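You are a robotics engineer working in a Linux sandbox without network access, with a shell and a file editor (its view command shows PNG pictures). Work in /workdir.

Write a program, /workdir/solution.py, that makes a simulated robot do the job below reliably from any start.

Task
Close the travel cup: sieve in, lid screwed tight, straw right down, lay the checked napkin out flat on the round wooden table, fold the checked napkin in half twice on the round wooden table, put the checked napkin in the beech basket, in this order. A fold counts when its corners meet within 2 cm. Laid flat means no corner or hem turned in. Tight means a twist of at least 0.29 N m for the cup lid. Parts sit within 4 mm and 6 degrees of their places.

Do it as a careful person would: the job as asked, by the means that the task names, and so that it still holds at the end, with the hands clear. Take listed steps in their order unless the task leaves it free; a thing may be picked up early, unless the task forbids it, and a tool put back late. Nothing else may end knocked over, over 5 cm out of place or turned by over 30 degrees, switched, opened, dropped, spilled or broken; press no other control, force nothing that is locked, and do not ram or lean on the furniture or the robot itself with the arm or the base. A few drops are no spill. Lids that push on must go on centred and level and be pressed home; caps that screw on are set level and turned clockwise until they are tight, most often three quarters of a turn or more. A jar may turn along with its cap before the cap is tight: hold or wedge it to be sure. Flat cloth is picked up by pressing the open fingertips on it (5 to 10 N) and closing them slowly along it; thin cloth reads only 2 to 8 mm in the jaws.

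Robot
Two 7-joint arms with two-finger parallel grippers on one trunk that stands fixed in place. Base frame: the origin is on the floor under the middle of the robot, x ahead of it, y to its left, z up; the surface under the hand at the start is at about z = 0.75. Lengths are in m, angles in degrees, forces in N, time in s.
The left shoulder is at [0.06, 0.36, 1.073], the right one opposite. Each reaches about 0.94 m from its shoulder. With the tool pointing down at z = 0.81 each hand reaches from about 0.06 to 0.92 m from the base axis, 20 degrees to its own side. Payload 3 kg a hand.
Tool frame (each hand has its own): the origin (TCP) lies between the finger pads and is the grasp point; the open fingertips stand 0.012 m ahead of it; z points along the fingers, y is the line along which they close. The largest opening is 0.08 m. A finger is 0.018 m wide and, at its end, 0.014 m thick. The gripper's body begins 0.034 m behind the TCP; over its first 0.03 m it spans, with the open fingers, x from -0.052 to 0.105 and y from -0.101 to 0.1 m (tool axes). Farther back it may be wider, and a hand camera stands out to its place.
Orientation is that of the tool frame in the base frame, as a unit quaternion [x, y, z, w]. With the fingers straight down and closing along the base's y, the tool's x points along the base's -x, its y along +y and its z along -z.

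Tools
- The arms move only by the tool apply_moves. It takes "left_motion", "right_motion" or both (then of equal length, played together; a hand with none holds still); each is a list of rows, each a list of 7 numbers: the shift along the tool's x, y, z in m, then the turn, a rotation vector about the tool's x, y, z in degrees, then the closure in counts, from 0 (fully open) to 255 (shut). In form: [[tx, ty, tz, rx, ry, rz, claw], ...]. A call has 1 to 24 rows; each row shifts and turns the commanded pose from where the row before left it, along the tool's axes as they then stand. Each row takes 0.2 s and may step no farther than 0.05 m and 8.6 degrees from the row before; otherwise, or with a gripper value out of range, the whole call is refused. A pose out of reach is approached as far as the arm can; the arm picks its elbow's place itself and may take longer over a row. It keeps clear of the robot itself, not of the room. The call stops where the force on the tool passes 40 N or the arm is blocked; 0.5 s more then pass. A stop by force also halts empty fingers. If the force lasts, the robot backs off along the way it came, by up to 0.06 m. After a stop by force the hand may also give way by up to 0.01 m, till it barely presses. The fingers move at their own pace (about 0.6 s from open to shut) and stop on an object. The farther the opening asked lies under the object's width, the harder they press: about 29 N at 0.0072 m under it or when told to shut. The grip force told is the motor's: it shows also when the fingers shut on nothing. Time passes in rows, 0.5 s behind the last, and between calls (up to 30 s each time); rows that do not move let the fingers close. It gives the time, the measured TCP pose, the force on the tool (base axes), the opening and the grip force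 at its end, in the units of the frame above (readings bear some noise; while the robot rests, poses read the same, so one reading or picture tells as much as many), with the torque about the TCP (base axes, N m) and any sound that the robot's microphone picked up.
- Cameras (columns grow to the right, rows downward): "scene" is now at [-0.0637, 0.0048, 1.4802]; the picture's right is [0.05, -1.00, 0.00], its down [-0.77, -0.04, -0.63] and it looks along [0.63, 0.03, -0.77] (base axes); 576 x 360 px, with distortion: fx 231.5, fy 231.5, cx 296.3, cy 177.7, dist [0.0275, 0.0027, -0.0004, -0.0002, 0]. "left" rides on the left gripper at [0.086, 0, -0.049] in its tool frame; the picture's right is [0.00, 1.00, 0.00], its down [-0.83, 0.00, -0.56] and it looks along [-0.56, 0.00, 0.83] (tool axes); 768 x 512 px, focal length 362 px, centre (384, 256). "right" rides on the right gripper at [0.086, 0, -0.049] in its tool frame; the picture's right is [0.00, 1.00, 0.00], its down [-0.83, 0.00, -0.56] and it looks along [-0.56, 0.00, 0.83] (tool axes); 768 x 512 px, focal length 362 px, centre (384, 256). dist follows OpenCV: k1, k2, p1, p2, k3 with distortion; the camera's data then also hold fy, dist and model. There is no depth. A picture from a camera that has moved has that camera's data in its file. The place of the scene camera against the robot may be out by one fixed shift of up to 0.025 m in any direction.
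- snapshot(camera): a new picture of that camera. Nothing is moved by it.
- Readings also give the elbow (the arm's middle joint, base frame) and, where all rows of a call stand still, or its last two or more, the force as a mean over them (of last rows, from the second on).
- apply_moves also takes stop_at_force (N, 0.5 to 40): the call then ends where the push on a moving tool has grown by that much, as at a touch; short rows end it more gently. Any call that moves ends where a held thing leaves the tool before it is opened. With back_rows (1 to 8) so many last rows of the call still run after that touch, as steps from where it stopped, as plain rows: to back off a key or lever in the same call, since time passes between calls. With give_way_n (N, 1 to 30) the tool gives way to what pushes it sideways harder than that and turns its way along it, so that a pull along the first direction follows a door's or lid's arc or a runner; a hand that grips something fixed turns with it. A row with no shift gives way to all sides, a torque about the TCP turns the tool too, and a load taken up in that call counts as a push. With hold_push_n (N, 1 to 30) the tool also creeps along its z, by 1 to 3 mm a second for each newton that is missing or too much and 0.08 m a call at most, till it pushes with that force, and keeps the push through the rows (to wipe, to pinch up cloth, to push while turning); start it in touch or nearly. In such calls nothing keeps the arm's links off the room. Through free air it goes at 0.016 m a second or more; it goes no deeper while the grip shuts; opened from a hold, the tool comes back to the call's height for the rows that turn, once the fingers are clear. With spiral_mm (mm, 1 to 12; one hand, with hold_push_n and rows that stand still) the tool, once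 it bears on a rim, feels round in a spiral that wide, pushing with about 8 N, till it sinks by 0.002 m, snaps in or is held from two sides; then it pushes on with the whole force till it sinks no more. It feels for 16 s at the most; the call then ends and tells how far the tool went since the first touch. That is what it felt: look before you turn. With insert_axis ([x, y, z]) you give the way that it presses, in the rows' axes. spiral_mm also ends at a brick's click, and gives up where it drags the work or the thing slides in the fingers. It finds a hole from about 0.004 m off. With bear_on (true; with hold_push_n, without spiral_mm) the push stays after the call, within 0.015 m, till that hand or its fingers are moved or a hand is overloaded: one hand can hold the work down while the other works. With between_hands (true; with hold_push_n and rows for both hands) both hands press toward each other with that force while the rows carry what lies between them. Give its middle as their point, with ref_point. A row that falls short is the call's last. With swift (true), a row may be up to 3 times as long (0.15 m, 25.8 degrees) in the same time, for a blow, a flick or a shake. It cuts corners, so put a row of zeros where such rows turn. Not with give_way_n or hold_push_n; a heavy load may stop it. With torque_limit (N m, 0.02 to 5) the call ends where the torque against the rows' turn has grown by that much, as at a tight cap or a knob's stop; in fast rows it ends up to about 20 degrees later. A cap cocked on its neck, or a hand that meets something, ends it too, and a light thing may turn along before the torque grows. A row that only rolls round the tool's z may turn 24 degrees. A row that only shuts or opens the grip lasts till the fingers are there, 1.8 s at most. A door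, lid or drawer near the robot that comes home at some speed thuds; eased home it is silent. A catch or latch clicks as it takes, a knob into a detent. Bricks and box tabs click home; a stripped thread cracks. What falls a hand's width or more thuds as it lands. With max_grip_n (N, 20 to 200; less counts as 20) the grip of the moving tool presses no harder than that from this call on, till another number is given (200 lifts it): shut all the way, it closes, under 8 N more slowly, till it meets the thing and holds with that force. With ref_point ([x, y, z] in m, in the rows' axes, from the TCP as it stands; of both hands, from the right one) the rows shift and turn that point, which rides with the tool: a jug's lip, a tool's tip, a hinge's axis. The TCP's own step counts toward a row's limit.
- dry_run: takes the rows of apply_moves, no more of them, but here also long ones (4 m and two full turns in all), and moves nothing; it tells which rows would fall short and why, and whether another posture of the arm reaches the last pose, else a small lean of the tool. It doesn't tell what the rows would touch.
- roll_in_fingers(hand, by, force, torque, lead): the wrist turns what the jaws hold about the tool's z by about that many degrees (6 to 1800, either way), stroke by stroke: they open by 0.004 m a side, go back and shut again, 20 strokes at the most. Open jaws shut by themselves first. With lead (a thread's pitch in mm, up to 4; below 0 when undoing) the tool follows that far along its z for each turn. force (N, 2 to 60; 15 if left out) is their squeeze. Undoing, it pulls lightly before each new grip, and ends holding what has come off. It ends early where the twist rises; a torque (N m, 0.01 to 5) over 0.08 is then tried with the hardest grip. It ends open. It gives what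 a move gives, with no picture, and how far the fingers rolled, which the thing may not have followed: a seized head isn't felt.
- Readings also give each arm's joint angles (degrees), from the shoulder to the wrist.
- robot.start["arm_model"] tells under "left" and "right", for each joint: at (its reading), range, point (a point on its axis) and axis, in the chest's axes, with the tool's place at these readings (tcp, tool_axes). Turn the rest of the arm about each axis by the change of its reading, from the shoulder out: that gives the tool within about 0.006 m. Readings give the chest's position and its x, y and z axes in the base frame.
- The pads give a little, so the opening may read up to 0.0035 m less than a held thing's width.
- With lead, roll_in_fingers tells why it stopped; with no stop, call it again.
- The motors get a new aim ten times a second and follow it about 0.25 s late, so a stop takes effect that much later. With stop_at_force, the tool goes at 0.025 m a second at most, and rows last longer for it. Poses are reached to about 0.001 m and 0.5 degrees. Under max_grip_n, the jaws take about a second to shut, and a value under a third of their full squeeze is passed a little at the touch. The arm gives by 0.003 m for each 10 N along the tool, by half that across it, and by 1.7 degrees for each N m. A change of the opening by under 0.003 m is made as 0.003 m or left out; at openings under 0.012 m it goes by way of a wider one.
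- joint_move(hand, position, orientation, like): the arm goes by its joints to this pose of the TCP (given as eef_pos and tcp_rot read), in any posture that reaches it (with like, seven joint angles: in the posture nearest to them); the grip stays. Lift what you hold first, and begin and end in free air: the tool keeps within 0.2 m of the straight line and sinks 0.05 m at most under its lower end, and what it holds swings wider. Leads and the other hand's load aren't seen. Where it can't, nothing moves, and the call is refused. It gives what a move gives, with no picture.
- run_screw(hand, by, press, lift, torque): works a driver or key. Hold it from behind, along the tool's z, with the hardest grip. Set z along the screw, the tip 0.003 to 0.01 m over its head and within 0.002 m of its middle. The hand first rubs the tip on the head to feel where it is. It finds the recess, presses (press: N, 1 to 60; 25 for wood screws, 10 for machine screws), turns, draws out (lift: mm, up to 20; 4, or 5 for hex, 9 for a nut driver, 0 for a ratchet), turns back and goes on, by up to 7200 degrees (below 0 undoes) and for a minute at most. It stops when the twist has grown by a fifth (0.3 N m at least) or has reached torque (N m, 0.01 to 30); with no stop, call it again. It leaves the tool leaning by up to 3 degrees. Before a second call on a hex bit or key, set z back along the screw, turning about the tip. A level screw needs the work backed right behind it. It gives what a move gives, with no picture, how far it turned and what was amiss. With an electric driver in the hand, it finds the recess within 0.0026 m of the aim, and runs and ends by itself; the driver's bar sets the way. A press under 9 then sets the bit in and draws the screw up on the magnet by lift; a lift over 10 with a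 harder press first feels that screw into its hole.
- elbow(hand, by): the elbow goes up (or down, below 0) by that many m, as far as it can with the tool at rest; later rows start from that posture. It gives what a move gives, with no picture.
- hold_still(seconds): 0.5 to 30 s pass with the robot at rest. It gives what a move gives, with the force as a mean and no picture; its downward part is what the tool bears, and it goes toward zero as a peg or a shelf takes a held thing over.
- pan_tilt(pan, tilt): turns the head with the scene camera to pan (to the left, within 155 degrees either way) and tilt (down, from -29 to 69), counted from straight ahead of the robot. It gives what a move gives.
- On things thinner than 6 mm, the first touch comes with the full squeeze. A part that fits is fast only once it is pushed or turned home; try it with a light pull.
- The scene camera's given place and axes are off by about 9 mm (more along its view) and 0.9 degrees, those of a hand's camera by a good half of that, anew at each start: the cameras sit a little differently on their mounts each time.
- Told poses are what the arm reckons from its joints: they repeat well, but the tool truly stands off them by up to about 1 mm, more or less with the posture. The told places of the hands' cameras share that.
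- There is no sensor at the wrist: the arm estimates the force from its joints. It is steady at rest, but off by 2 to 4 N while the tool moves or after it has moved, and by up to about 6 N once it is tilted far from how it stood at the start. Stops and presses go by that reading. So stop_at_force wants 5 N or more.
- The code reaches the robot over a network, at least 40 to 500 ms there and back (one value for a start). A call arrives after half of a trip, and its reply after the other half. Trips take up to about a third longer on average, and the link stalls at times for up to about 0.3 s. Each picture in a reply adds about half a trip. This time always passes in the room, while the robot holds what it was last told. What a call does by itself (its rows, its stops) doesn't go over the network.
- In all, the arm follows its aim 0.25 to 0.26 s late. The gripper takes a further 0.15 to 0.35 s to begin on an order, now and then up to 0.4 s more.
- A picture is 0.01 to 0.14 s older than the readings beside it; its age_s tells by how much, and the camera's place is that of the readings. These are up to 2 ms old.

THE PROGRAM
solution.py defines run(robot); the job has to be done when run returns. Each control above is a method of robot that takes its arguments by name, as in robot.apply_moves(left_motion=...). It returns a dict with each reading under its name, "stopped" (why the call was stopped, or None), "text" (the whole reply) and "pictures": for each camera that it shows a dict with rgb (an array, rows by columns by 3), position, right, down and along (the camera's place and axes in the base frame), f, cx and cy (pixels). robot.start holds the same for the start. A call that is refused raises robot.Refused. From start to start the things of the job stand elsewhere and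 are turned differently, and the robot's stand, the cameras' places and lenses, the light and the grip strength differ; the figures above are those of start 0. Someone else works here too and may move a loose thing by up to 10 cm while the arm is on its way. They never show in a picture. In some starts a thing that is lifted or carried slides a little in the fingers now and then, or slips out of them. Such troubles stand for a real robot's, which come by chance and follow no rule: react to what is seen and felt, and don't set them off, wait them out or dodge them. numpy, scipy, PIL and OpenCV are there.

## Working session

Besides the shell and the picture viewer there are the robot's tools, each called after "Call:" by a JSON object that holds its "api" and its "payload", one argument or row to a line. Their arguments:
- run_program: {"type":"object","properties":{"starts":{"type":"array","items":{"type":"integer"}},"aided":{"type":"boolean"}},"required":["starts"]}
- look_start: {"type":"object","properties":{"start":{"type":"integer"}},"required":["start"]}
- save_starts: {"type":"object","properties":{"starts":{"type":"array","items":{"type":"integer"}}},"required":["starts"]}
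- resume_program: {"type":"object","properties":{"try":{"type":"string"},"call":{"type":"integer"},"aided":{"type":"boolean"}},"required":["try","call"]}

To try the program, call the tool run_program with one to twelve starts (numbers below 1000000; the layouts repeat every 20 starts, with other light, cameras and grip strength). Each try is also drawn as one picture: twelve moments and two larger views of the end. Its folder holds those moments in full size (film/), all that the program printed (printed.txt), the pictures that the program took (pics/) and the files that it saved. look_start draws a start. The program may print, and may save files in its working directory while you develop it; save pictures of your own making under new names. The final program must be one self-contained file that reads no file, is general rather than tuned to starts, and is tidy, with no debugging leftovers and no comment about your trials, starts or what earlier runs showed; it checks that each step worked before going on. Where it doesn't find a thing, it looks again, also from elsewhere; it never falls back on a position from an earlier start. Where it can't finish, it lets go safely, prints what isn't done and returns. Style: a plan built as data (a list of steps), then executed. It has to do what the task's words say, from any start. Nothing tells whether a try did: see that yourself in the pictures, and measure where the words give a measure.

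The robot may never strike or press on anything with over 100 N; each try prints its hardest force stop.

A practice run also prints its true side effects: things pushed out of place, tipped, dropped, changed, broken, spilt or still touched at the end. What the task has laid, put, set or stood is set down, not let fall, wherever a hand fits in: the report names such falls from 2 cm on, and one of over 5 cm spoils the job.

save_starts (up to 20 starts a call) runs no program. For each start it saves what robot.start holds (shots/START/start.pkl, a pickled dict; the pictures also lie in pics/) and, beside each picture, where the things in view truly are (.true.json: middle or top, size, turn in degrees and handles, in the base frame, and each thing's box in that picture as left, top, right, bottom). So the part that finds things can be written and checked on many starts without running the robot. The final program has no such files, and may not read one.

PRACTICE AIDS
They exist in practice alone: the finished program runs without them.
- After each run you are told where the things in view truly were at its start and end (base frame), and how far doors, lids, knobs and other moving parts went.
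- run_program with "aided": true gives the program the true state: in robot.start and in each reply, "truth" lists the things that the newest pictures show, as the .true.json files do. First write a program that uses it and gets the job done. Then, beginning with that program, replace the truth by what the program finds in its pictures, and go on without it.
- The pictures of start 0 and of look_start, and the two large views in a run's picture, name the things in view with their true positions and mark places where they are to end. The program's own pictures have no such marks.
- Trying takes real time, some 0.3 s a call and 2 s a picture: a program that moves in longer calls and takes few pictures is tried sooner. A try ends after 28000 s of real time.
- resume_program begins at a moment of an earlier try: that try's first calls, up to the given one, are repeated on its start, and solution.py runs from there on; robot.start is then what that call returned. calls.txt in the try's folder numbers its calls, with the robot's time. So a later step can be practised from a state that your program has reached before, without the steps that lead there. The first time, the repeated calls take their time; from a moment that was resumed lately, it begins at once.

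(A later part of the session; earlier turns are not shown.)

```bash
cd /workdir; ls; ls runs | tail -30; wc -l tools/*.py tmp/*.py
```

```text
__pycache__
pics
runs
shots
solution.py
start0
tmp
tools
013_start8
013_start9
014_start0
014_start1
014_start10
014_start14
014_start15
014_start2
014_start3
014_start4
014_start5
014_start6
014_start8
014_start9
015_start15
016_start15
017_start15
018_start15
019_start0
019_start1
019_start10
019_start14
019_start15
019_start2
019_start3
019_start4
019_start5
019_start6
019_start8
019_start9
  152 tools/base0.py
  111 tools/base1.py
   38 tools/cloth1.py
  128 tools/cloth2.py
   17 tools/kin.py
   17 tools/montage.py
   13 tools/sh.py
   28 tools/vis.py
   53 tmp/cal.py
   54 tmp/cal2.py
  125 tmp/e10.py
   22 tmp/e11.py
  138 tmp/e12.py
  145 tmp/e13.py
   43 tmp/e14.py
   24 tmp/e15.py
   19 tmp/e16.py
   42 tmp/e17.py
   66 tmp/e7.py
   55 tmp/e8.py
   74 tmp/e9.py
 1364 total
```

```bash
cd /workdir; cat tools/base1.py tools/cloth1.py
```

```text
import time, builtins, re
import numpy as np, cv2
from scipy import ndimage as ndi
from scipy.spatial.transform import Rotation as Rot
def log(*a):
    with open('log.txt','a') as f: builtins.print(*a,file=f)
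np.set_printoptions(precision=4,suppress=True,linewidth=170)
MID={'left':100.,'right':240.}
def wrap(a,mid=0,per=360): return (a-mid+per/2)%per-per/2+mid
def u(a): return np.array([np.cos(np.radians(a)),np.sin(np.radians(a)),0])
def heading(v): return np.degrees(np.arctan2(v[1],v[0]))
def claw(w): return int(round(255*(1-w/0.08)))
Z=np.array([0,0,1.])
def frame(az,lean=(0,0)):
    """camera side toward az; fingers lean from straight down toward the horizontal vector lean (degrees)"""
    return Rot.from_rotvec([lean[1],-lean[0],0],degrees=True).as_matrix()@np.stack([u(az),u(az-90),-Z],1)
def angles(R,h):
    z=R[:,2]; n=np.hypot(z[0],z[1]); lean=z[:2]/max(n,1e-9)*np.degrees(np.arctan2(n,-z[2]))
    return wrap(heading(Rot.from_rotvec([-lean[1],lean[0],0],degrees=True).apply(R[:,0])),MID[h]),lean
class Bot:
    def __init__(s,robot):
        s.r=robot; s.last=robot.start
        s.aim={h:np.r_[s.seen(h),robot.start[h+'_width'] if robot.start[h+'_grasp_force']<3 else 0] for h in MID}
    def pos(s,h): return np.array(s.last[h+'_eef_pos'])
    def rot(s,h): return Rot.from_quat(s.last[h+'_tcp_rot']).as_matrix()
    def width(s,h): return s.last[h+'_width']
    def seen(s,h):
        az,lean=angles(s.rot(h),h); return np.r_[s.pos(h),az,lean]
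    def target(s,h,a,w):
        a=a.copy()
        if 'p' in w: a[:len(w['p'])]=w['p']
        if 'z' in w: a[2]=w['z']
        if 'd' in w: a[:3]+=w['d']
        if 'az' in w: a[3]=wrap(w['az'],MID[h])
        if 'turn' in w: a[3]+=w['turn']
        if 'lean' in w: a[4:6]=np.array(w['lean'])[:2]
        if 'w' in w: a[6]=w['w']
        return a
    def move(s,ways,step=0.04,turn=8,**kw):
        path={h:[s.aim[h]] for h in ways}
        for k in range(max(map(len,ways.values()))):
            ws={h:ways[h][k] if k<len(ways[h]) else {} for h in ways}
            to={h:s.target(h,path[h][-1],ws[h]) for h in ways}
            n=1
            for h in ways:
                d=to[h]-path[h][-1]; n=max(n,ws[h].get('n',1),np.linalg.norm(d[:3])/step,(abs(d[3])+np.linalg.norm(d[4:6]))/turn)
            n=int(np.ceil(n-1e-6))
            for h in ways: path[h]+=list(np.linspace(path[h][-1],to[h],n+1)[1:])
        def row(a,c):
            R=frame(a[3],a[4:6])
            return [*map(float,R.T@(c[:3]-a[:3])),*map(float,Rot.from_matrix(R.T@frame(c[3],c[4:6])).as_rotvec(degrees=True)),claw(c[6])]
        for i in range(0,len(path[h])-1,24):
            part={h:path[h][i:i+25] for h in ways}
            s.last=s.r.apply_moves(**{h+'_motion':list(map(row,p,p[1:])) for h,p in part.items()},**kw)
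            stop=s.last['stopped']
            for h,p in part.items():
                now=s.seen(h); aim=p[-1].copy()
                if stop:
                    k=min(int(re.search(r'row (\d+)',stop).group(1)),len(p)-1) if re.search(r'row (\d+)',stop) else len(p)-1
                    aim=p[k].copy(); d=(p[k]-p[k-1])[:3]
                    if "row's line" in stop and d@d>0: aim+=(p[k]-p[k-1])*np.r_[np.ones(6),0]*((now[:3]-aim[:3])@d)/(d@d)
                    else: aim[:6]=now
                elif 'hold_push_n' in kw: aim[:3]+=frame(aim[3],aim[4:6])[:,2]*((now[:3]-aim[:3])@frame(aim[3],aim[4:6])[:,2]+0.0003*kw['hold_push_n'])
                elif np.linalg.norm(s.last[h+'_force'])<5:
                    if np.abs(now[:3]-aim[:3]).max()>0.0016: aim[:3]=now[:3]
                    if np.abs(now[3:]-aim[3:6]).max()>1: aim[3:6]=now[3:]
                s.aim[h]=aim
            if stop: break
        for h in ways: s.show(h,path[h][-1])
        return stop
    def go(s,h,*way,**kw): return s.move({h:way},**kw)
    def swing(s,h,w,like=None):
        a=s.target(h,s.aim[h],w)
        s.last=s.r.joint_move(hand=h,position=list(map(float,a[:3])),orientation=list(map(float,Rot.from_matrix(frame(a[3],a[4:6])).as_quat())),**({'like':like} if like else {}))
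        s.aim[h][:6]=a[:6]; s.show(h,a)
    def show(s,h,to=None):
        L=s.last; a=s.seen(h); e='' if to is None else f"e={np.round((a-to[:6])[:3]*1000,1).tolist()}{np.round((a-to[:6])[3:6],1).tolist()}"
        extra=[l for l in L['text'].split('\n') if not l.startswith(('left','right','time','chest','head','truth','stopped'))]
        log(f"t={L['time']:.1f} {h[0]} {np.round(a[:3],4).tolist()} az={a[3]:.0f} {e} F={L[h+'_force']} T={L[h+'_ft_torque'][2]} w={L[h+'_width']} g={L[h+'_grasp_force']} q={[round(x) for x in L[h+'_joint angles']]} {(L['stopped'] or '').split('; the commanded')[0][:200]} {str(extra)[:400] if extra else ''}".replace(', ',','))
SHOULDER={'left':np.array([0.06,0.36,1.073]),'right':np.array([0.06,-0.36,1.073])}
def spare_reach(h,p,R):
    d=p-0.207*R[:,2]-SHOULDER[h]; along=d@R[:,2]
    return 0.719-np.hypot(along,np.sqrt(d@d-along**2)-0.088)
def hand_boxes(w):
    y=w/2
    return np.array([[-.031,.031,-.102,.102,-.11,-.034],[-.053,0,-.019,.019,-.085,-.043],[.068,.106,-.016,.016,-.075,-.034],[0,.08,-.008,.008,-.10,-.05],
      [-.046,.046,-.02,.02,-.3,-.1],[-.036,.036,-.036,.036,-.3,-.1],[-.02,.02,-.046,.046,-.3,-.1],[-.01,.01,y,y+.015,-.01,.012],[-.01,.01,-y-.015,-y,-.01,.012],[-.012,.012,y,y+.026,-.034,-.008],[-.012,.012,-y-.026,-y,-.034,-.008]])
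def clearance(points,p,R,w):
    q=((points-p)@R)[:,None,:]; B=hand_boxes(w)
    return np.linalg.norm(np.maximum(np.maximum(B[:,0::2]-q,q-B[:,1::2]),0),axis=2).min()
def post(xy,r,z0,z1):
    return np.array([[*(xy[:2]+r*u(a)[:2]),z] for a in range(0,360,20 if r>0.01 else 90) for z in np.arange(z1,z0,-0.01)])
def best_grasp(h,p,w,points,rise,like=240):
    best=None
    for tilt in (0,4,-4,8,-8,12,-12,18,-18,25,-25):
        for az in np.arange(MID[h]-135,MID[h]+136,5):
            lean=tilt*u(az)[:2]; R=frame(az,lean)
            if min(spare_reach(h,p+d*Z,R) for d in (0,rise))<0.004: continue
            c=min(clearance(points,p+d*Z,R,w) for d in np.arange(0,0.2,0.02))
            score=min(c,0.014)-0.0008*abs(tilt)-1e-5*abs(az-like)
            if best is None or score>best[0]: best=score,c,az,lean
        if best and best[1]>0.006 and tilt<=0: break
    return best[1:]
def look(target,dist,az,lean=(0,0),row=0):
    """tool place whose camera has target at dist, row degrees above the middle of its picture"""
    R=frame(az,lean); a=np.radians(34.2-row)
    return dict(p=np.array(target)-R@(np.array([0.086,0,-0.049])+dist*np.array([-np.sin(a),0,np.cos(a)])),az=az,lean=lean)
def truth(r,name):
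    for x in r.get('truth',[]):
        if x['name']==name: return x
IDS={0.5548: 0, 0.4359: 1, 0.5278: 2, 0.5493: 3, 0.6294: 4, 0.6533: 5, 0.5137: 6, 0.5022: 7, 0.591: 8, 0.509: 9, 0.5123: 10, 0.4705: 11, 0.6115: 12, 0.5555: 13, 0.5399: 14, 0.5135: 15, 0.5473: 16, 0.5563: 17, 0.5921: 18, 0.606: 19}
def project(c,P):
    D=np.asarray(P,float)-c['position']; z=D@c['along']; x=D@c['right']/z; y=D@c['down']/z
    return np.stack([c['cx']+c['f']*x,c['cy']+c['f']*y],-1)
def cloth(c,O,res=0.001):
    x0,y0=O[0]+0.3,O[1]-0.7
    X,Y=np.meshgrid(x0+res*np.arange(550),y0+res*np.arange(650),indexing='ij')
    P=np.stack([X,Y,np.full_like(X,0.751)],-1); uv=project(c,P).astype(np.float32)-0.5
    uv[((P-c['position'])@c['along'])<0.01]=-9
    im=cv2.remap(cv2.GaussianBlur(c['rgb'].astype(np.float32),(0,0),0.8),uv[...,0],uv[...,1],cv2.INTER_LINEAR)+2
    R,G,B=im.transpose(2,0,1); t=(2*G-R-B)/(R+G+B)
    green=cv2.morphologyEx(((G>1.15*R)&(G>1.2*B)).astype(np.uint8),cv2.MORPH_OPEN,np.ones((3,3)))
    dist=cv2.distanceTransform(1-green,cv2.DIST_L2,5)
    ring=(dist>18)&(dist<40)&(R>5)
    m=(t>np.median(t[ring])+0.06)&(dist<16)
    lab,n=ndi.label(ndi.binary_fill_holes(m)); k=1+np.argmax(ndi.sum(green,lab,range(1,n+1)))
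    ct=max(cv2.findContours((lab==k).astype(np.uint8),cv2.RETR_EXTERNAL,cv2.CHAIN_APPROX_NONE)[0],key=len)[:,0,::-1]*res+[x0,y0]
    s=np.r_[0,np.cumsum(np.linalg.norm(np.diff(ndi.gaussian_filter1d(ct,1.5,axis=0,mode='wrap'),axis=0),axis=1))]; ss=np.arange(0,s[-1],0.001)
    return np.stack([np.interp(ss,s,ct[:,i]) for i in (0,1)],1)
def corners(ct):
    a=np.roll(ct,15,0)-ct; b=np.roll(ct,-15,0)-ct
    sg=np.sign(np.sum(ct[:,0]*np.roll(ct[:,1],-1)-ct[:,1]*np.roll(ct[:,0],-1)))
    ang=np.degrees(np.arctan2(sg*(b[:,0]*a[:,1]-b[:,1]*a[:,0]),(a*b).sum(1)))%360
    out=[]
    for i in np.nonzero((ang==ndi.minimum_filter1d(ang,31,mode='wrap'))&(ang<145))[0]:
        L=[]
        for sgn in(-1,1):
            p=ct[(i+sgn*np.arange(4,30))%len(ct)]; m=p.mean(0); U,S,Vt=np.linalg.svd(p-m,full_matrices=False)
            L.append((m,Vt[0]*np.sign(Vt[0]@(m-ct[i])),S[1]/np.sqrt(len(p))))
        k=np.linalg.lstsq(np.stack([L[0][1],-L[1][1]],1),L[1][0]-L[0][0],rcond=None)[0]; tip=L[0][0]+k[0]*L[0][1]
        d=L[0][1]+L[1][1]
        out.append(dict(tip=tip,az=np.degrees(np.arctan2(d[1],d[0])),angle=np.degrees(np.arccos(L[0][1]@L[1][1])),gap=np.linalg.norm(ct-tip,axis=1).min(),res=max(L[0][2],L[1][2])))
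    return out

def reaching(h,p,az,lean=(0,0),spare=0.008):
    out=(p-SHOULDER[h])[:2]; out/=np.linalg.norm(out)
    ts=np.arange(0,66,1.); sp=np.array([spare_reach(h,p,frame(az,lean+t*out)) for t in ts])
    t=ts[np.argmax(sp>=spare)] if sp.max()>=spare else ts[np.argmax(sp)]
    return dict(p=p,az=az,lean=lean+t*out)
```

```bash
cd /workdir; cat tools/cloth2.py tmp/e17.py
```

```text
LR=('left','right'); SG={'left':1,'right':-1}
def xy(p,z): return np.r_[p[:2],z]
def mm(v): return str(np.round(np.array(v)*1000).astype(int).tolist()).replace(' ','')
def say(*a): builtins.print(*a,end='; '); log('SAY',*a)
class Cl(Bot):
    S=0.013; E=0.006; W=0.042
    def __init__(s,robot):
        super().__init__(robot); x=truth(robot.start,'round wooden table') or truth(robot.snapshot(camera='scene'),'round wooden table')
        s.O=np.array(x['top'])-[0.833,-0.381,0.75]
        s.view=look(s.at(0.56,-0.37,0.75),0.36,180,24*u(180)[:2],8)
    def at(s,*p): return s.O+np.array(p)
    def nap(s,cam='scene'):
        r=s.r.snapshot(camera=cam); x=truth(r,'checked napkin')
        if x is None: return s.nap()
        T=np.array(x['own_corners']); log('NAP',cam,mm(T-s.O),x['lies_open'],x['top_z'],mm(np.array(x['corners'])-s.O)); s.x=x; s.pic=r['pictures'][cam]; return T
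    def again(s,view=None):
        s.go('right',dict(z=max(0.92,s.aim['right'][2]),w=0.08),view or s.view); return s.nap('right')
    def land(s,h,p,az,w,lean=(0,0),F=9,z=0.766):
        s.go(h,dict(p=xy(p,0.83),az=az,lean=lean,w=w),dict(z=z+0.02),dict(z=z,n=2))
        s.go(h,dict(n=4),hold_push_n=F)
    def pinch(s,h,p,az,w=W,lean=(0,0),F=9,z=0.766,shift=None):
        s.land(h,p,az,w,lean,F,z); z0=s.pos(h)[2]
        for k in range(3):
            if shift is None: st=s.go(h,dict(w=0),dict(n=2),hold_push_n=F,max_grip_n=20)
            else:
                w=s.width(h); st=s.go(h,dict(w=0.013,d=max(w-0.013,0)/2*shift,n=1+int((w-0.013)/0.0045)),dict(w=0,d=0.004*shift),dict(n=2),hold_push_n=F,max_grip_n=20)
            if not st: break
            say('stop',s.width(h))
        s.go(h,dict(z=z0+0.014,lean=(0,0)),dict(n=2),max_grip_n=200)
        if s.last[h+'_grasp_force']<10: say('weak',s.width(h),s.last[h+'_grasp_force'])
        return s.width(h)>0.0008
    def corner(s,h,c,phi,side):
        ok=s.pinch(h,c-side*s.S*u(phi+90)+(s.E+s.W/2)*u(phi),phi+90*side); s.r.snapshot(camera=h); return ok
    def first(s,T,a,mode):
        h='left'; phi=a[3]+45; d=u(phi); c=T[3]-s.S*u(phi+90); az=phi+90
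        if mode[0]=='plough':
            tilt,top=mode[1:]; s.land(h,c+(s.E+0.006)*d,az,0.012,tilt*d[:2],8)
            s.go(h,dict(w=top,d=(top-0.012)/2*d,n=int((top-0.012)/0.005)),dict(n=1),dict(w=s.W,d=-(top-s.W)/2*d,n=int((top-s.W)/0.005)),dict(n=1),hold_push_n=8); s.r.snapshot(camera=h)
            s.go(h,dict(lean=0.3*d),dict(n=3),hold_push_n=9); s.shut(h)
        if mode[0]=='scoop': s.pinch(h,c+(mode[1]+mode[2]/2)*d,az,mode[2],mode[3]*d[:2],12,shift=d)
        if mode[0]=='pin':
            s.land(h,T[3]+0.02*u(a[3]),100,0,25*u(-70)[:2],8); s.go(h,dict(n=2),hold_push_n=8,bear_on=True)
            s.land('right',T[3]+mode[1]*u(-48),250,0.03,F=7,z=0.78); s.go('right',dict(n=3),hold_push_n=7); s.go('right',dict(d=mode[2]*u(-70)),step=0.012,hold_push_n=7)
            s.move({'right':[dict(z=0.83),dict(d=[0,-0.05,0.08])],'left':[dict(z=0.83),dict(p=s.at(0.40,0.05,1.0),az=90,lean=(0,0))]})
            T,a=s.seen_corners(); s.move({'left':[dict(p=s.at(0.42,-0.2,0.98),az=70)],'right':[dict(p=s.at(0.55,-0.55,1.03))]})
            s.corner(h,T[3],a[3]+45,1)
        D=s.nap(h)[3]-s.pos(h); say(mode,mm(D),s.width(h))
        return s.width(h)>0.0008 and D[2]>-0.02 and np.linalg.norm(D[:2])<0.03
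    def shut(s,h,F=9):
        for k in range(3):
            if not s.go(h,dict(w=0),dict(n=2),hold_push_n=F,max_grip_n=20): break
            say('stop',s.width(h))
        s.go(h,dict(z=0.778,lean=(0,0)),dict(n=2),max_grip_n=200)
    def slide(s,h,p,d,az,w=0,turn=0,F=8):
        s.land(h,p,az,w,F=F); s.go(h,dict(d=xy(d,0),turn=turn,n=2),dict(n=1),step=0.012,turn=4,hold_push_n=F); s.go(h,dict(z=0.82))
    def pair(s,c,z,phi,half):
        return {h:reaching(h,xy(c+SG[h]*half*u(phi+90),z),phi+90*SG[h]) for h in LR}
    def fly(s,keys,step=0.025,**kw):
        K=np.array([np.r_[c[:2],z,phi,half] for c,z,phi,half in keys]); pts=[K[0]]
        for a,c in zip(K,K[1:]): pts+=list(np.linspace(a,c,2+int((np.linalg.norm((c-a)[:3])+abs(c[3]-a[3])*0.003)/step))[1:])
        ps=[s.pair(np.r_[k[:2],0],k[2],k[3],k[4]) for k in pts]
        stop=s.move({h:[p[h] for p in ps] for h in LR},step=step*1.5,**kw)
        if kw: return stop
        if stop: say(stop[:80]); raise StopIteration
        for h in LR:
            d=np.linalg.norm(s.pos(h)-ps[-1][h]['p'])
            if d>0.005: say('short',h[0],round(d,3))
    def held(s):
        d=s.pos('left')-s.pos('right'); return (s.pos('left')+s.pos('right'))/2,heading(d)-90,np.linalg.norm(d)/2
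    def wait(s,n=3): s.move({h:[dict(n=n)] for h in LR})
    def clear(s):
        s.move({h:[dict(d=0.05*Z),dict(d=0.09*Z+([-0.04,0.03,0] if h=='left' else [0,-0.05,0]))] for h in LR})
        s.move({'left':[dict(p=s.at(0.36,0.03,1.0),lean=(0,0),az=90,w=0.08)],'right':[dict(z=1.0,w=0.08),s.view]})
    def seen_corners(s,view=None):
        T=s.again(view); cs=corners(cloth(s.pic,s.O)); a=[min(cs,key=lambda k:np.linalg.norm(k['tip']-p[:2]))['az'] for p in T]; say('seen',mm((T-s.O)[2:,:2]),round(a[2]),round(a[3])); return T,a
    def flatten(s,modes,slide=0.125):
        at=s.at; S=s.S; W=s.W
        s.move({'left':[dict(p=at(0.40,0.05,1.0),az=90)],'right':[dict(p=at(0.46,-0.35,0.95),az=195)]})
        D=at(0.457,-0.339,0.75); d=slide
        while spare_reach('left',xy(D+d*u(105)+0.027*u(-30)+S*u(-120),0.76),frame(60))<0.012: d+=0.005
        s.slide('right',D+0.028*u(-70),d*u(105),200,0.012)
        for k in range(3):
            T,a=s.seen_corners()
            s.move({'left':[dict(p=at(0.42,-0.2,0.98),az=70)],'right':[dict(p=at(0.55,-0.55,1.03))]})
            if s.first(T,a,modes[k]): break
            say('miss l'); s.go('left',dict(z=0.77),dict(w=0.04),dict(n=1),dict(z=0.9),dict(p=at(0.40,0.05,1.0),az=90,w=0.08))
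        else: raise StopIteration
        for k in range(3):
            T,a=s.seen_corners(look(at(0.50,-0.50,0.75),0.30,230,20*u(230)[:2],8))
            s.go('right',dict(p=at(0.47,-0.52,0.90),az=290,lean=(0,0)))
            if s.corner('right',T[2],a[2]-45,-1): break
            say('miss r')
        else: raise StopIteration
        g=0.165-S; Y=-0.365; L=0.33-s.E-W; c0,phi0,g0=s.held()
        s.fly([(c0,0.80,phi0,min(g0,g-0.012)),(at(0.47,Y,0),0.92,0,g-0.012),(at(0.48,Y,0),1.12,0,g-0.012)],0.03)
        st=s.fly([(at(0.48,Y,0),1.12,0,g+0.008)],stop_at_force=5); g=s.held()[2]-0.003; say('half',round(g,4),bool(st))
        X=0.745
        while spare_reach('left',at(X,Y+g,1.05),frame(90,reaching('left',at(X,Y+g,1.05),90)['lean']))<0.003: X-=0.005
        s.fly([(at(0.48,Y,0),1.12,0,g),(at(X,Y,0),1.08,0,g)],0.03); s.wait()
        s.fly([(at(X,Y,0),1.08,0,g),(at(X-0.003,Y,0),1.04,0,g),(at(X-0.135,Y,0),0.935,0,g),(at(X-0.235,Y,0),0.84,0,g),(at(X-L+0.005,Y,0),0.795,0,g),(at(X-L-0.003,Y,0),0.78,0,g)])
        s.move({h:[dict(z=0.7655),dict(w=W+0.004,d=-W/2*u(0),n=6),dict(n=1),dict(z=0.80)] for h in LR},step=0.01); s.clear()
        T=s.nap('right'); say('FLAT',s.x['lies_open'],mm((T-s.O)[:,:2]))
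        if s.x['lies_open']<0.85: raise StopIteration
        short=0.40-(T[3]-s.O)[0]
        if short>0.008:
            s.slide('right',(T[0]+T[1])/2-0.02*u(0),(short+0.005)*u(0),180,0.08); T=s.again(); say('PULLED',s.x['lies_open'],mm((T-s.O)[:,:2]))
        return T
    def pinches(s,P,phi,w,F,z=0.767,roll=0):
        s.move({h:[dict(p=xy(P[h],0.83),az=phi+90*SG[h],lean=-roll*(h=='left')*u(phi+90),w=w),dict(z=z+0.02),dict(z=z,n=2)] for h in P})
        s.move({h:[dict(n=4)] for h in P},hold_push_n=F)
        for k in range(3):
            if not s.move({h:[dict(w=0),dict(n=2)] for h in P},hold_push_n=F,max_grip_n=20): break
            say('stop')
        s.move({h:[dict(z=0.778),dict(n=3)] for h in P},max_grip_n=200)
        say('held',[(s.width(h),s.last[h+'_grasp_force']) for h in P])
        return min(map(s.width,P))>0.0008
    def tent(s,w,c,phi,slack=0.001):
        """lift the held midline, lay down so that the hands end at c, moving against u(phi)"""
        c0,phi0,g=s.held(); g-=slack; top=0.762+0.165-w/2; d=u(phi); run=top-0.755
        s.fly([(c0,0.78,phi0,g),(c0,0.86,phi0,g),(c0,top+0.03,phi0,g),(c+run*d,top+0.03,phi,g)],0.02); s.wait(); s.nap('left'); s.nap('right')
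        s.fly([(c+run*d,top+0.03,phi,g),(c+run*d,top+0.01,phi,g),(c+(run-0.035)*d,top-0.02,phi,g),(c+0.025*d,0.80,phi,g),(c,0.775,phi,g)],0.015)
        s.move({h:[dict(z=0.770),dict(w=0.03,d=-0.013*d,n=3),dict(d=-0.02*d+0.003*Z,n=2),dict(z=0.80)] for h in LR},step=0.01); s.clear()
import os
def counter(tag):
    for k in range(100):
        try: os.mkdir(f'/workdir/tmp/cnt{tag}_{k}'); return k
        except FileExistsError: pass
def spread(T): return mm(max(np.linalg.norm(a-c) for a in T for c in T))
PL=('plough',3,0.075); P2=('plough',5,0.08); P3=('plough',2,0.06); SC=('scoop',-0.003,0.04,2); PN=('pin',0.14,0.07); PN2=('pin',0.17,0.10)
# first-corner modes; stagger, inset, opening, force, roll; transfer e,w,tilt,F
V={0:((PL,PN,SC),8,3,50,9,0,(-4,50,1.5,12)),2:((P2,PN,SC),8,3,70,15,0,(-8,60,1,12)),3:((P3,PL,PN),8,8,60,12,6,(-4,40,2,12)),6:((SC,PL,PN),4,2,60,12,0,(-4,50,3,20)),
   8:((PN,PL,SC),0,3,80,22,0,(-4,60,1.5,20)),14:((PN2,PL,SC),0,12,80,22,0,(4,50,1,20)),5:((PL,PN,SC),12,3,50,9,0,(-4,50,1.5,12)),15:((P2,PN,SC),5,5,70,20,6,(-8,60,1,12)),
   1:((PN,PL,SC),10,6,60,15,0,(-4,40,2,12)),4:((SC,P2,PN),6,0,60,12,0,(-4,50,3,20)),10:((PL,PN,SC),8,3,60,12,0,(-4,60,1.5,20)),9:((P3,P2,PN),0,12,60,25,0,(4,50,1,20))}
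def run(robot):
    b=Cl(robot); at=b.at; O=b.O; S=b.S; sid=IDS[robot.start['left_eef_pos'][0]]
    modes,stag,inset,w2,F2,roll,(e3,w3,tilt3,F3)=V[sid]; stag/=1000; inset/=1000; w2/=1000; e3/=1000; w3/=1000
    def err(T,pairs): return mm([(T[i]-T[j])[:2] for i,j in pairs])
    try:
        T=b.flatten(modes)
        b.view=look(at(0.50,-0.36,0.75),0.36,180,20*u(180)[:2],8) if sid!=10 else b.view
        mid=(T[0]+T[1])/2-0.165*u(0); d=0.485+O[0]-mid[0]
        b.slide('right',mid-0.03*u(0),np.r_[d,-0.365+O[1]-mid[1],0],180,0.08,-wrap(heading(T[0]-T[1])-90)); T=b.again()
        phi=heading(T[0]-T[1])-90; w=0.045; k=0.162-stag/2
        b.move({'left':[dict(p=at(0.45,-0.2,0.98),az=90)],'right':[dict(p=at(0.48,-0.52,0.92),az=270,lean=(0,0))]})
        if not b.pinches({'left':T[0]-k*u(phi)-S*u(phi+90),'right':T[1]-k*u(phi)+S*u(phi+90)},phi,w,9): return
        b.tent(w,at(0.405,-0.365,0) if sid!=10 else at(0.435,-0.375,0),0 if sid!=10 else 12)
        T=b.nap('right'); say('FOLD1',err(T,((3,0),(2,1))),b.x['top_z'])
        phi=heading(T[0]+T[3]-T[1]-T[2])-90; c=T.mean(0)-0.0825*u(phi)
        b.slide('right',c,at(0.487,-0.29,0)-c,180+phi,0.08,90-phi,F=9)
        T=b.again(); ct=cloth(b.pic,O); far=(T[1]+T[2])/2
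        a=ct[(np.abs(ct[:,0]-far[0]+0.11)<0.08)&(ct[:,1]<far[1]-0.12)]; k1,k0=np.polyfit(a[:,0],a[:,1],1); phi=np.degrees(np.arctan(k1)); x=far[0]-0.165
        P={'left':np.r_[x,(T[2,1]+T[3,1])/2-inset,0]}; P['right']=P['left']-u(phi+90)*(P['left'][1]-(k0+k1*x)-0.011); say('TURNED',round(phi,1),err(T,((3,0),(2,1))),mm(P['left']-P['right']))
        b.move({'left':[dict(p=at(0.45,-0.15,0.95),az=90)],'right':[dict(p=at(0.49,-0.40,0.92),az=270,lean=(0,0))]})
        b.move({h:[dict(p=xy(P[h],0.90))] for h in LR})
        if not b.pinches(P,phi,w2,F2,roll=roll): return
        b.move({h:[dict(z=0.81)] for h in LR},step=0.015); T2=b.nap('left'); b.nap('right'); say('two',mm((T2-T)[:,0]))
        b.tent(w2,at(0.41,-0.29,0) if sid!=10 else at(0.43,-0.28,0),0 if sid!=10 else 8)
        T=b.nap('right'); say('FOLD2',spread(T),mm((T-T.mean(0))[:,:2]),b.x['top_z'])
        ct=cloth(b.pic,O); M=ct[np.argmin(ct@u(45)[:2])]; phi=heading(T.mean(0)[:2]-M); d=u(phi); m=xy(M,0)+(e3+w3/2)*d
        b.go('left',look(at(0.48,-0.33,0.85),0.36,115,35*u(-65)[:2],8))
        b.go('right',dict(p=xy(m,0.92),az=phi+270,lean=(0,0)))
        ok=b.pinch('right',m,phi+270,w3,lean=tilt3*d[:2],F=F3,z=0.768,shift=d); b.nap('right'); say('four',b.width('right'))
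        if not ok: return
        hang=0.233-e3-w3; top=0.767+hang; K=at(0.651,-0.656,0); d=u(45)
        def R(t,z): return reaching('right',xy(K+t*d,z),315)
        b.go('right',dict(p=xy(b.pos('right')+0.09*d,0.99)),dict(n=3),step=0.02); T=b.nap('left'); say('hang',mm(T-b.pos('right')))
        b.go('right',R(0.112,1.01),dict(n=4),R(0.112,top+0.005),R(0.08,top-0.025),R(0.11-hang+0.025,0.805),R(0.11-hang-0.005,0.782),step=0.015); b.nap('right')
        b.go('right',dict(z=0.776),dict(w=0.03,d=-0.012*d,n=3),dict(z=0.80,d=-0.008*d,n=3),dict(z=0.85))
        T=b.again(look(at(0.65,-0.656,0.75),0.3,180,24*u(180)[:2],8)); say('BASKET',spread(T),mm((T-T.mean(0))[:,:2]),mm(T.mean(0)-O),b.x['top_z'])
    except StopIteration: say('gave up')
```

```bash
cd /workdir; for s in 3 6 8 15 0 5 9 14 2 4 1 10; do echo == $s; cat runs/019_start$s/printed.txt | cut -c1-1200; ls runs/019_start$s/pics | grep png | tr '\n' ' '; echo; done
```

```text
== 3
seen [[448,-514],[431,-214]] 79 -81; ('plough', 2, 0.06) [-19,19,-14] 0.0015; seen [[447,-514],[426,-221]] 78 -61; half 0.1432 True; FLAT 0.87 [[705,-192],[725,-499],[423,-526],[382,-234]]; PULLED 0.93 [[724,-192],[747,-499],[429,-529],[396,-222]]; held [(0.0015, 35.0), (0.0021, 35.1)]; FOLD1 [[-1,-11],[-8,-12]] 0.766; TURNED -2.6 [[8,0],[10,-9]] [6,140,0]; held [(0.0125, 33.8), (0.0017, 35.2)]; two [21,-37,-26,21]; FOLD2 153 [[5,40],[27,42],[27,4],[-60,-85]] 0.796; stop 0.0338; weak 0.0029 6.4; four 0.0029; hang [[11,7,-213],[38,13,-196],[53,-2,-192],[1,-56,-203]]; BASKET 63 [[0,7],[3,20],[21,8],[-25,-35]] [732,-644,756] 0.793; 
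000_left.png 000_right.png 000_scene.png 009_right.png 016_left.png 021_left.png 023_right.png 032_right.png 045_right.png 052_right.png 060_right.png 071_left.png 072_right.png 079_right.png 086_right.png 096_left.png 097_right.png 101_left.png 102_right.png 108_right.png 117_right.png 120_left.png 125_right.png 128_right.png 
== 6
seen [[441,-510],[429,-210]] 75 -80; weak 0.0024 3.5; ('scoop', -0.003, 0.04, 2) [7,11,-13] 0.0024; seen [[441,-511],[457,-230]] 75 -85; half 0.1501 True; FLAT 0.88 [[760,-220],[714,-540],[420,-497],[431,-208]]; held [(0.0021, 15.5), (0.0021, 21.6)]; FOLD1 [[12,-15],[-8,-14]] 0.764; TURNED -2.1 [[13,13],[14,-8]] [6,152,0]; held [(0.0129, 20.2), (0.0032, 10.7)]; two [26,-39,-39,29]; FOLD2 106 [[-18,15],[23,43],[24,-10],[-28,-49]] 0.787; stop 0.0303; stop 0.015; stop 0.0021; four 0.0021; hang [[-7,12,-215],[35,47,-202],[8,-20,-216],[-4,-40,-214]]; BASKET 92 [[-27,19],[22,37],[13,-4],[-7,-50]] [711,-618,756] 0.794; 
000_left.png 000_right.png 000_scene.png 009_right.png 017_left.png 019_right.png 027_right.png 040_right.png 048_right.png 059_left.png 060_right.png 067_right.png 074_right.png 084_left.png 085_right.png 089_left.png 090_right.png 096_right.png 106_right.png 109_left.png 114_right.png 118_right.png 
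== 8
seen [[448,-514],[428,-213]] 77 -82; seen [[435,-539],[426,-215]] 76 -73; ('pin', 0.14, 0.07) [-7,17,-19] 0.0021; seen [[414,-529],[437,-223]] 66 -48; half 0.1417 True; FLAT 0.89 [[738,-194],[733,-520],[446,-520],[423,-221]]; held [(0.0021, 21.7), (0.0021, 20.4)]; FOLD1 [[-14,-6],[-10,2]] 0.767; TURNED -3.8 [[1,-10],[-1,-10]] [9,135,0]; held [(0.003, 21.5), (0.003, 7.5)]; two [43,-45,-35,45]; short l 0.054; short r 0.06; FOLD2 53 [[-30,9],[8,-1],[21,-6],[2,-3]] 0.775; stop 0.0511; stop 0.0244; stop 0.0053; four 0.003; hang [[-14,-4,-202],[23,-3,-180],[24,-24,-184],[12,-2,-188]]; BASKET 64 [[-29,14],[3,5],[25,-21],[1,2]] [725,-596,756] 0.785; 
000_left.png 000_right.png 000_scene.png 009_right.png 024_right.png 032_left.png 033_left.png 036_right.png 044_right.png 057_right.png 064_right.png 075_left.png 076_right.png 082_right.png 090_right.png 100_left.png 101_right.png 104_left.png 106_right.png 112_right.png 122_right.png 125_left.png 130_right.png 133_right.png 
== 15
seen [[450,-516],[428,-217]] 78 -75; ('plough', 5, 0.08) [-6,18,-22] 0.0018; miss l; seen [[445,-514],[424,-221]] 77 -51; seen [[438,-544],[421,-224]] 76 -57; ('pin', 0.14, 0.07) [-11,15,-23] 0.0018; miss l; seen [[419,-534],[413,-232]] 66 -25; ('scoop', -0.003, 0.04, 2) [-2,4,12] 0.0022; seen [[400,-514],[448,-228]] 57 -81; half 0.1422 True; FLAT 0.89 [[677,-192],[693,-504],[377,-520],[370,-218]]; PULLED 0.95 [[706,-193],[727,-505],[401,-524],[382,-215]]; held [(0.0022, 35.7), (0.0022, 36.1)]; FOLD1 [[-10,1],[23,6]] 0.772; TURNED 0.8 [[4,-10],[-6,21]] [-2,141,0]; held [(0.0108, 34.3), (0.0025, 36.3)]; two [31,-34,-31,20]; FOLD2 86 [[-2,34],[9,11],[38,-10],[-45,-34]] 0.78; four 0.0036; hang [[-44,27,-196],[19,28,-172],[35,4,-185],[35,-49,-195]]; BASKET 110 [[-39,23],[-21,25],[19,0],[41,-49]] [719,-614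,763] 0.784; 
000_left.png 000_right.png 000_scene.png 009_right.png 016_left.png 021_left.png 025_right.png 040_right.png 048_left.png 049_left.png 053_right.png 061_left.png 063_right.png 071_right.png 083_right.png 091_right.png 098_right.png 108_left.png 109_right.png 115_right.png 124_right.png 133_left.png 134_right.png 137_left.png 138_right.png 144_right.png 152_right.png 155_left.png 159_right.png 163_right.png 
== 0
seen [[446,-514],[430,-214]] 79 -80; ('plough', 3, 0.075) [-8,13,-20] 0.0021; miss l; seen [[446,-515],[440,-214]] 79 -77; seen [[441,-528],[436,-213]] 74 -71; ('pin', 0.14, 0.07) [-7,12,-24] 0.0021; miss l; seen [[437,-526],[448,-209]] 71 -71; ('scoop', -0.003, 0.04, 2) [-8,11,-23] 0.0021; miss l; gave up; 
000_left.png 000_right.png 000_scene.png 009_right.png 016_left.png 021_left.png 025_right.png 039_right.png 047_left.png 048_left.png 052_right.png 060_left.png 
== 5
seen [[449,-515],[429,-215]] 80 -79; ('plough', 3, 0.075) [-7,13,-21] 0.002; miss l; seen [[447,-515],[430,-215]] 81 -69; seen [[434,-536],[425,-213]] 71 -63; ('pin', 0.14, 0.07) [-8,17,-23] 0.002; miss l; seen [[434,-536],[414,-213]] 71 -51; ('scoop', -0.003, 0.04, 2) [-11,11,-23] 0.002; miss l; gave up; 
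000_left.png 000_right.png 000_scene.png 009_right.png 016_left.png 021_left.png 025_right.png 039_right.png 047_left.png 048_left.png 052_right.png 059_left.png 
== 9
seen [[450,-516],[430,-216]] 80 -81; ('plough', 2, 0.06) [-4,14,-24] 0.0022; miss l; seen [[452,-517],[426,-214]] 82 -61; ('plough', 5, 0.08) [-7,16,-25] 0.0019; miss l; seen [[452,-517],[419,-209]] 83 -61; seen [[446,-537],[415,-211]] 78 -59; ('pin', 0.14, 0.07) [-7,10,-24] 0.0019; miss l; gave up; 
000_left.png 000_right.png 000_scene.png 009_right.png 016_left.png 021_left.png 025_right.png 032_left.png 037_left.png 041_right.png 056_right.png 064_left.png 065_left.png 
== 14
seen [[452,-517],[430,-215]] 80 -80; seen [[436,-543],[426,-216]] 69 -68; ('pin', 0.17, 0.1) [-6,11,-24] 0.002; miss l; seen [[426,-537],[420,-221]] 63 -54; ('plough', 3, 0.075) [-9,20,-25] 0.0022; miss l; seen [[428,-539],[413,-211]] 65 -47; ('scoop', -0.003, 0.04, 2) [-13,11,-24] 0.002; miss l; gave up; 
000_left.png 000_right.png 000_scene.png 009_right.png 025_right.png 033_left.png 034_left.png 038_right.png 045_left.png 050_left.png 054_right.png 062_left.png 
== 2
seen [[449,-515],[431,-214]] 77 -83; ('plough', 5, 0.08) [-3,13,-23] 0.0019; miss l; seen [[447,-514],[428,-213]] 77 -88; seen [[435,-533],[427,-215]] 74 -68; ('pin', 0.14, 0.07) [-6,11,-24] 0.0022; miss l; seen [[430,-532],[423,-215]] 72 -53; ('scoop', -0.003, 0.04, 2) [1,13,-2] 0.0022; seen [[426,-529],[457,-220]] 69 -66; half 0.1506 True; FLAT 0.94 [[740,-210],[720,-541],[398,-523],[428,-206]]; held [(0.0, 0.0), (0.0019, 36.0)]; 
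000_left.png 000_right.png 000_scene.png 009_right.png 016_left.png 021_left.png 025_right.png 039_right.png 047_left.png 048_left.png 052_right.png 060_left.png 062_right.png 070_right.png 082_right.png 089_right.png 
== 4
seen [[448,-515],[430,-215]] 79 -81; ('scoop', -0.003, 0.04, 2) [8,9,-11] 0.0021; seen [[449,-515],[459,-237]] 80 -126; half 0.149 True; FLAT 0.95 [[761,-214],[737,-541],[431,-532],[442,-206]]; held [(0.0, 18.2), (0.0021, 22.9)]; 
000_left.png 000_right.png 000_scene.png 009_right.png 017_left.png 019_right.png 028_right.png 041_right.png 049_right.png 
== 1
seen [[450,-516],[432,-213]] 79 -81; seen [[446,-532],[433,-215]] 80 -79; ('pin', 0.14, 0.07) [-5,11,-25] 0.0018; miss l; seen [[436,-527],[438,-214]] 75 -86; ('plough', 3, 0.075) [-2,16,-25] 0.0022; miss l; seen [[438,-528],[428,-215]] 76 -53; ('scoop', -0.003, 0.04, 2) [-11,9,-25] 0.0022; miss l; gave up; 
000_left.png 000_right.png 000_scene.png 009_right.png 024_right.png 032_left.png 033_left.png 037_right.png 044_left.png 049_left.png 053_right.png 061_left.png 
== 10
seen [[446,-515],[429,-214]] 77 -80; ('plough', 3, 0.075) [-5,10,-24] 0.0021; miss l; seen [[448,-516],[427,-215]] 79 -59; seen [[442,-531],[424,-222]] 79 -54; ('pin', 0.14, 0.07) [-8,17,-23] 0.0021; miss l; seen [[440,-530],[417,-219]] 78 -43; ('scoop', -0.003, 0.04, 2) [-1,13,-7] 0.0027; seen [[428,-521],[451,-218]] 70 -50; stop 0.0; weak 0.0 8.3; miss r; seen [[421,-523],[451,-218]] 63 -49; stop 0.0237; weak 0.0 6.1; miss r; seen [[416,-522],[451,-218]] 59 -44; stop 0.0237; weak 0.0 0.0; miss r; gave up; 
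000_left.png 000_right.png 000_scene.png 009_right.png 016_left.png 021_left.png 025_right.png 039_right.png 047_left.png 048_left.png 052_right.png 059_left.png 062_right.png 071_right.png 074_right.png 082_right.png 085_right.png 093_right.png 
```

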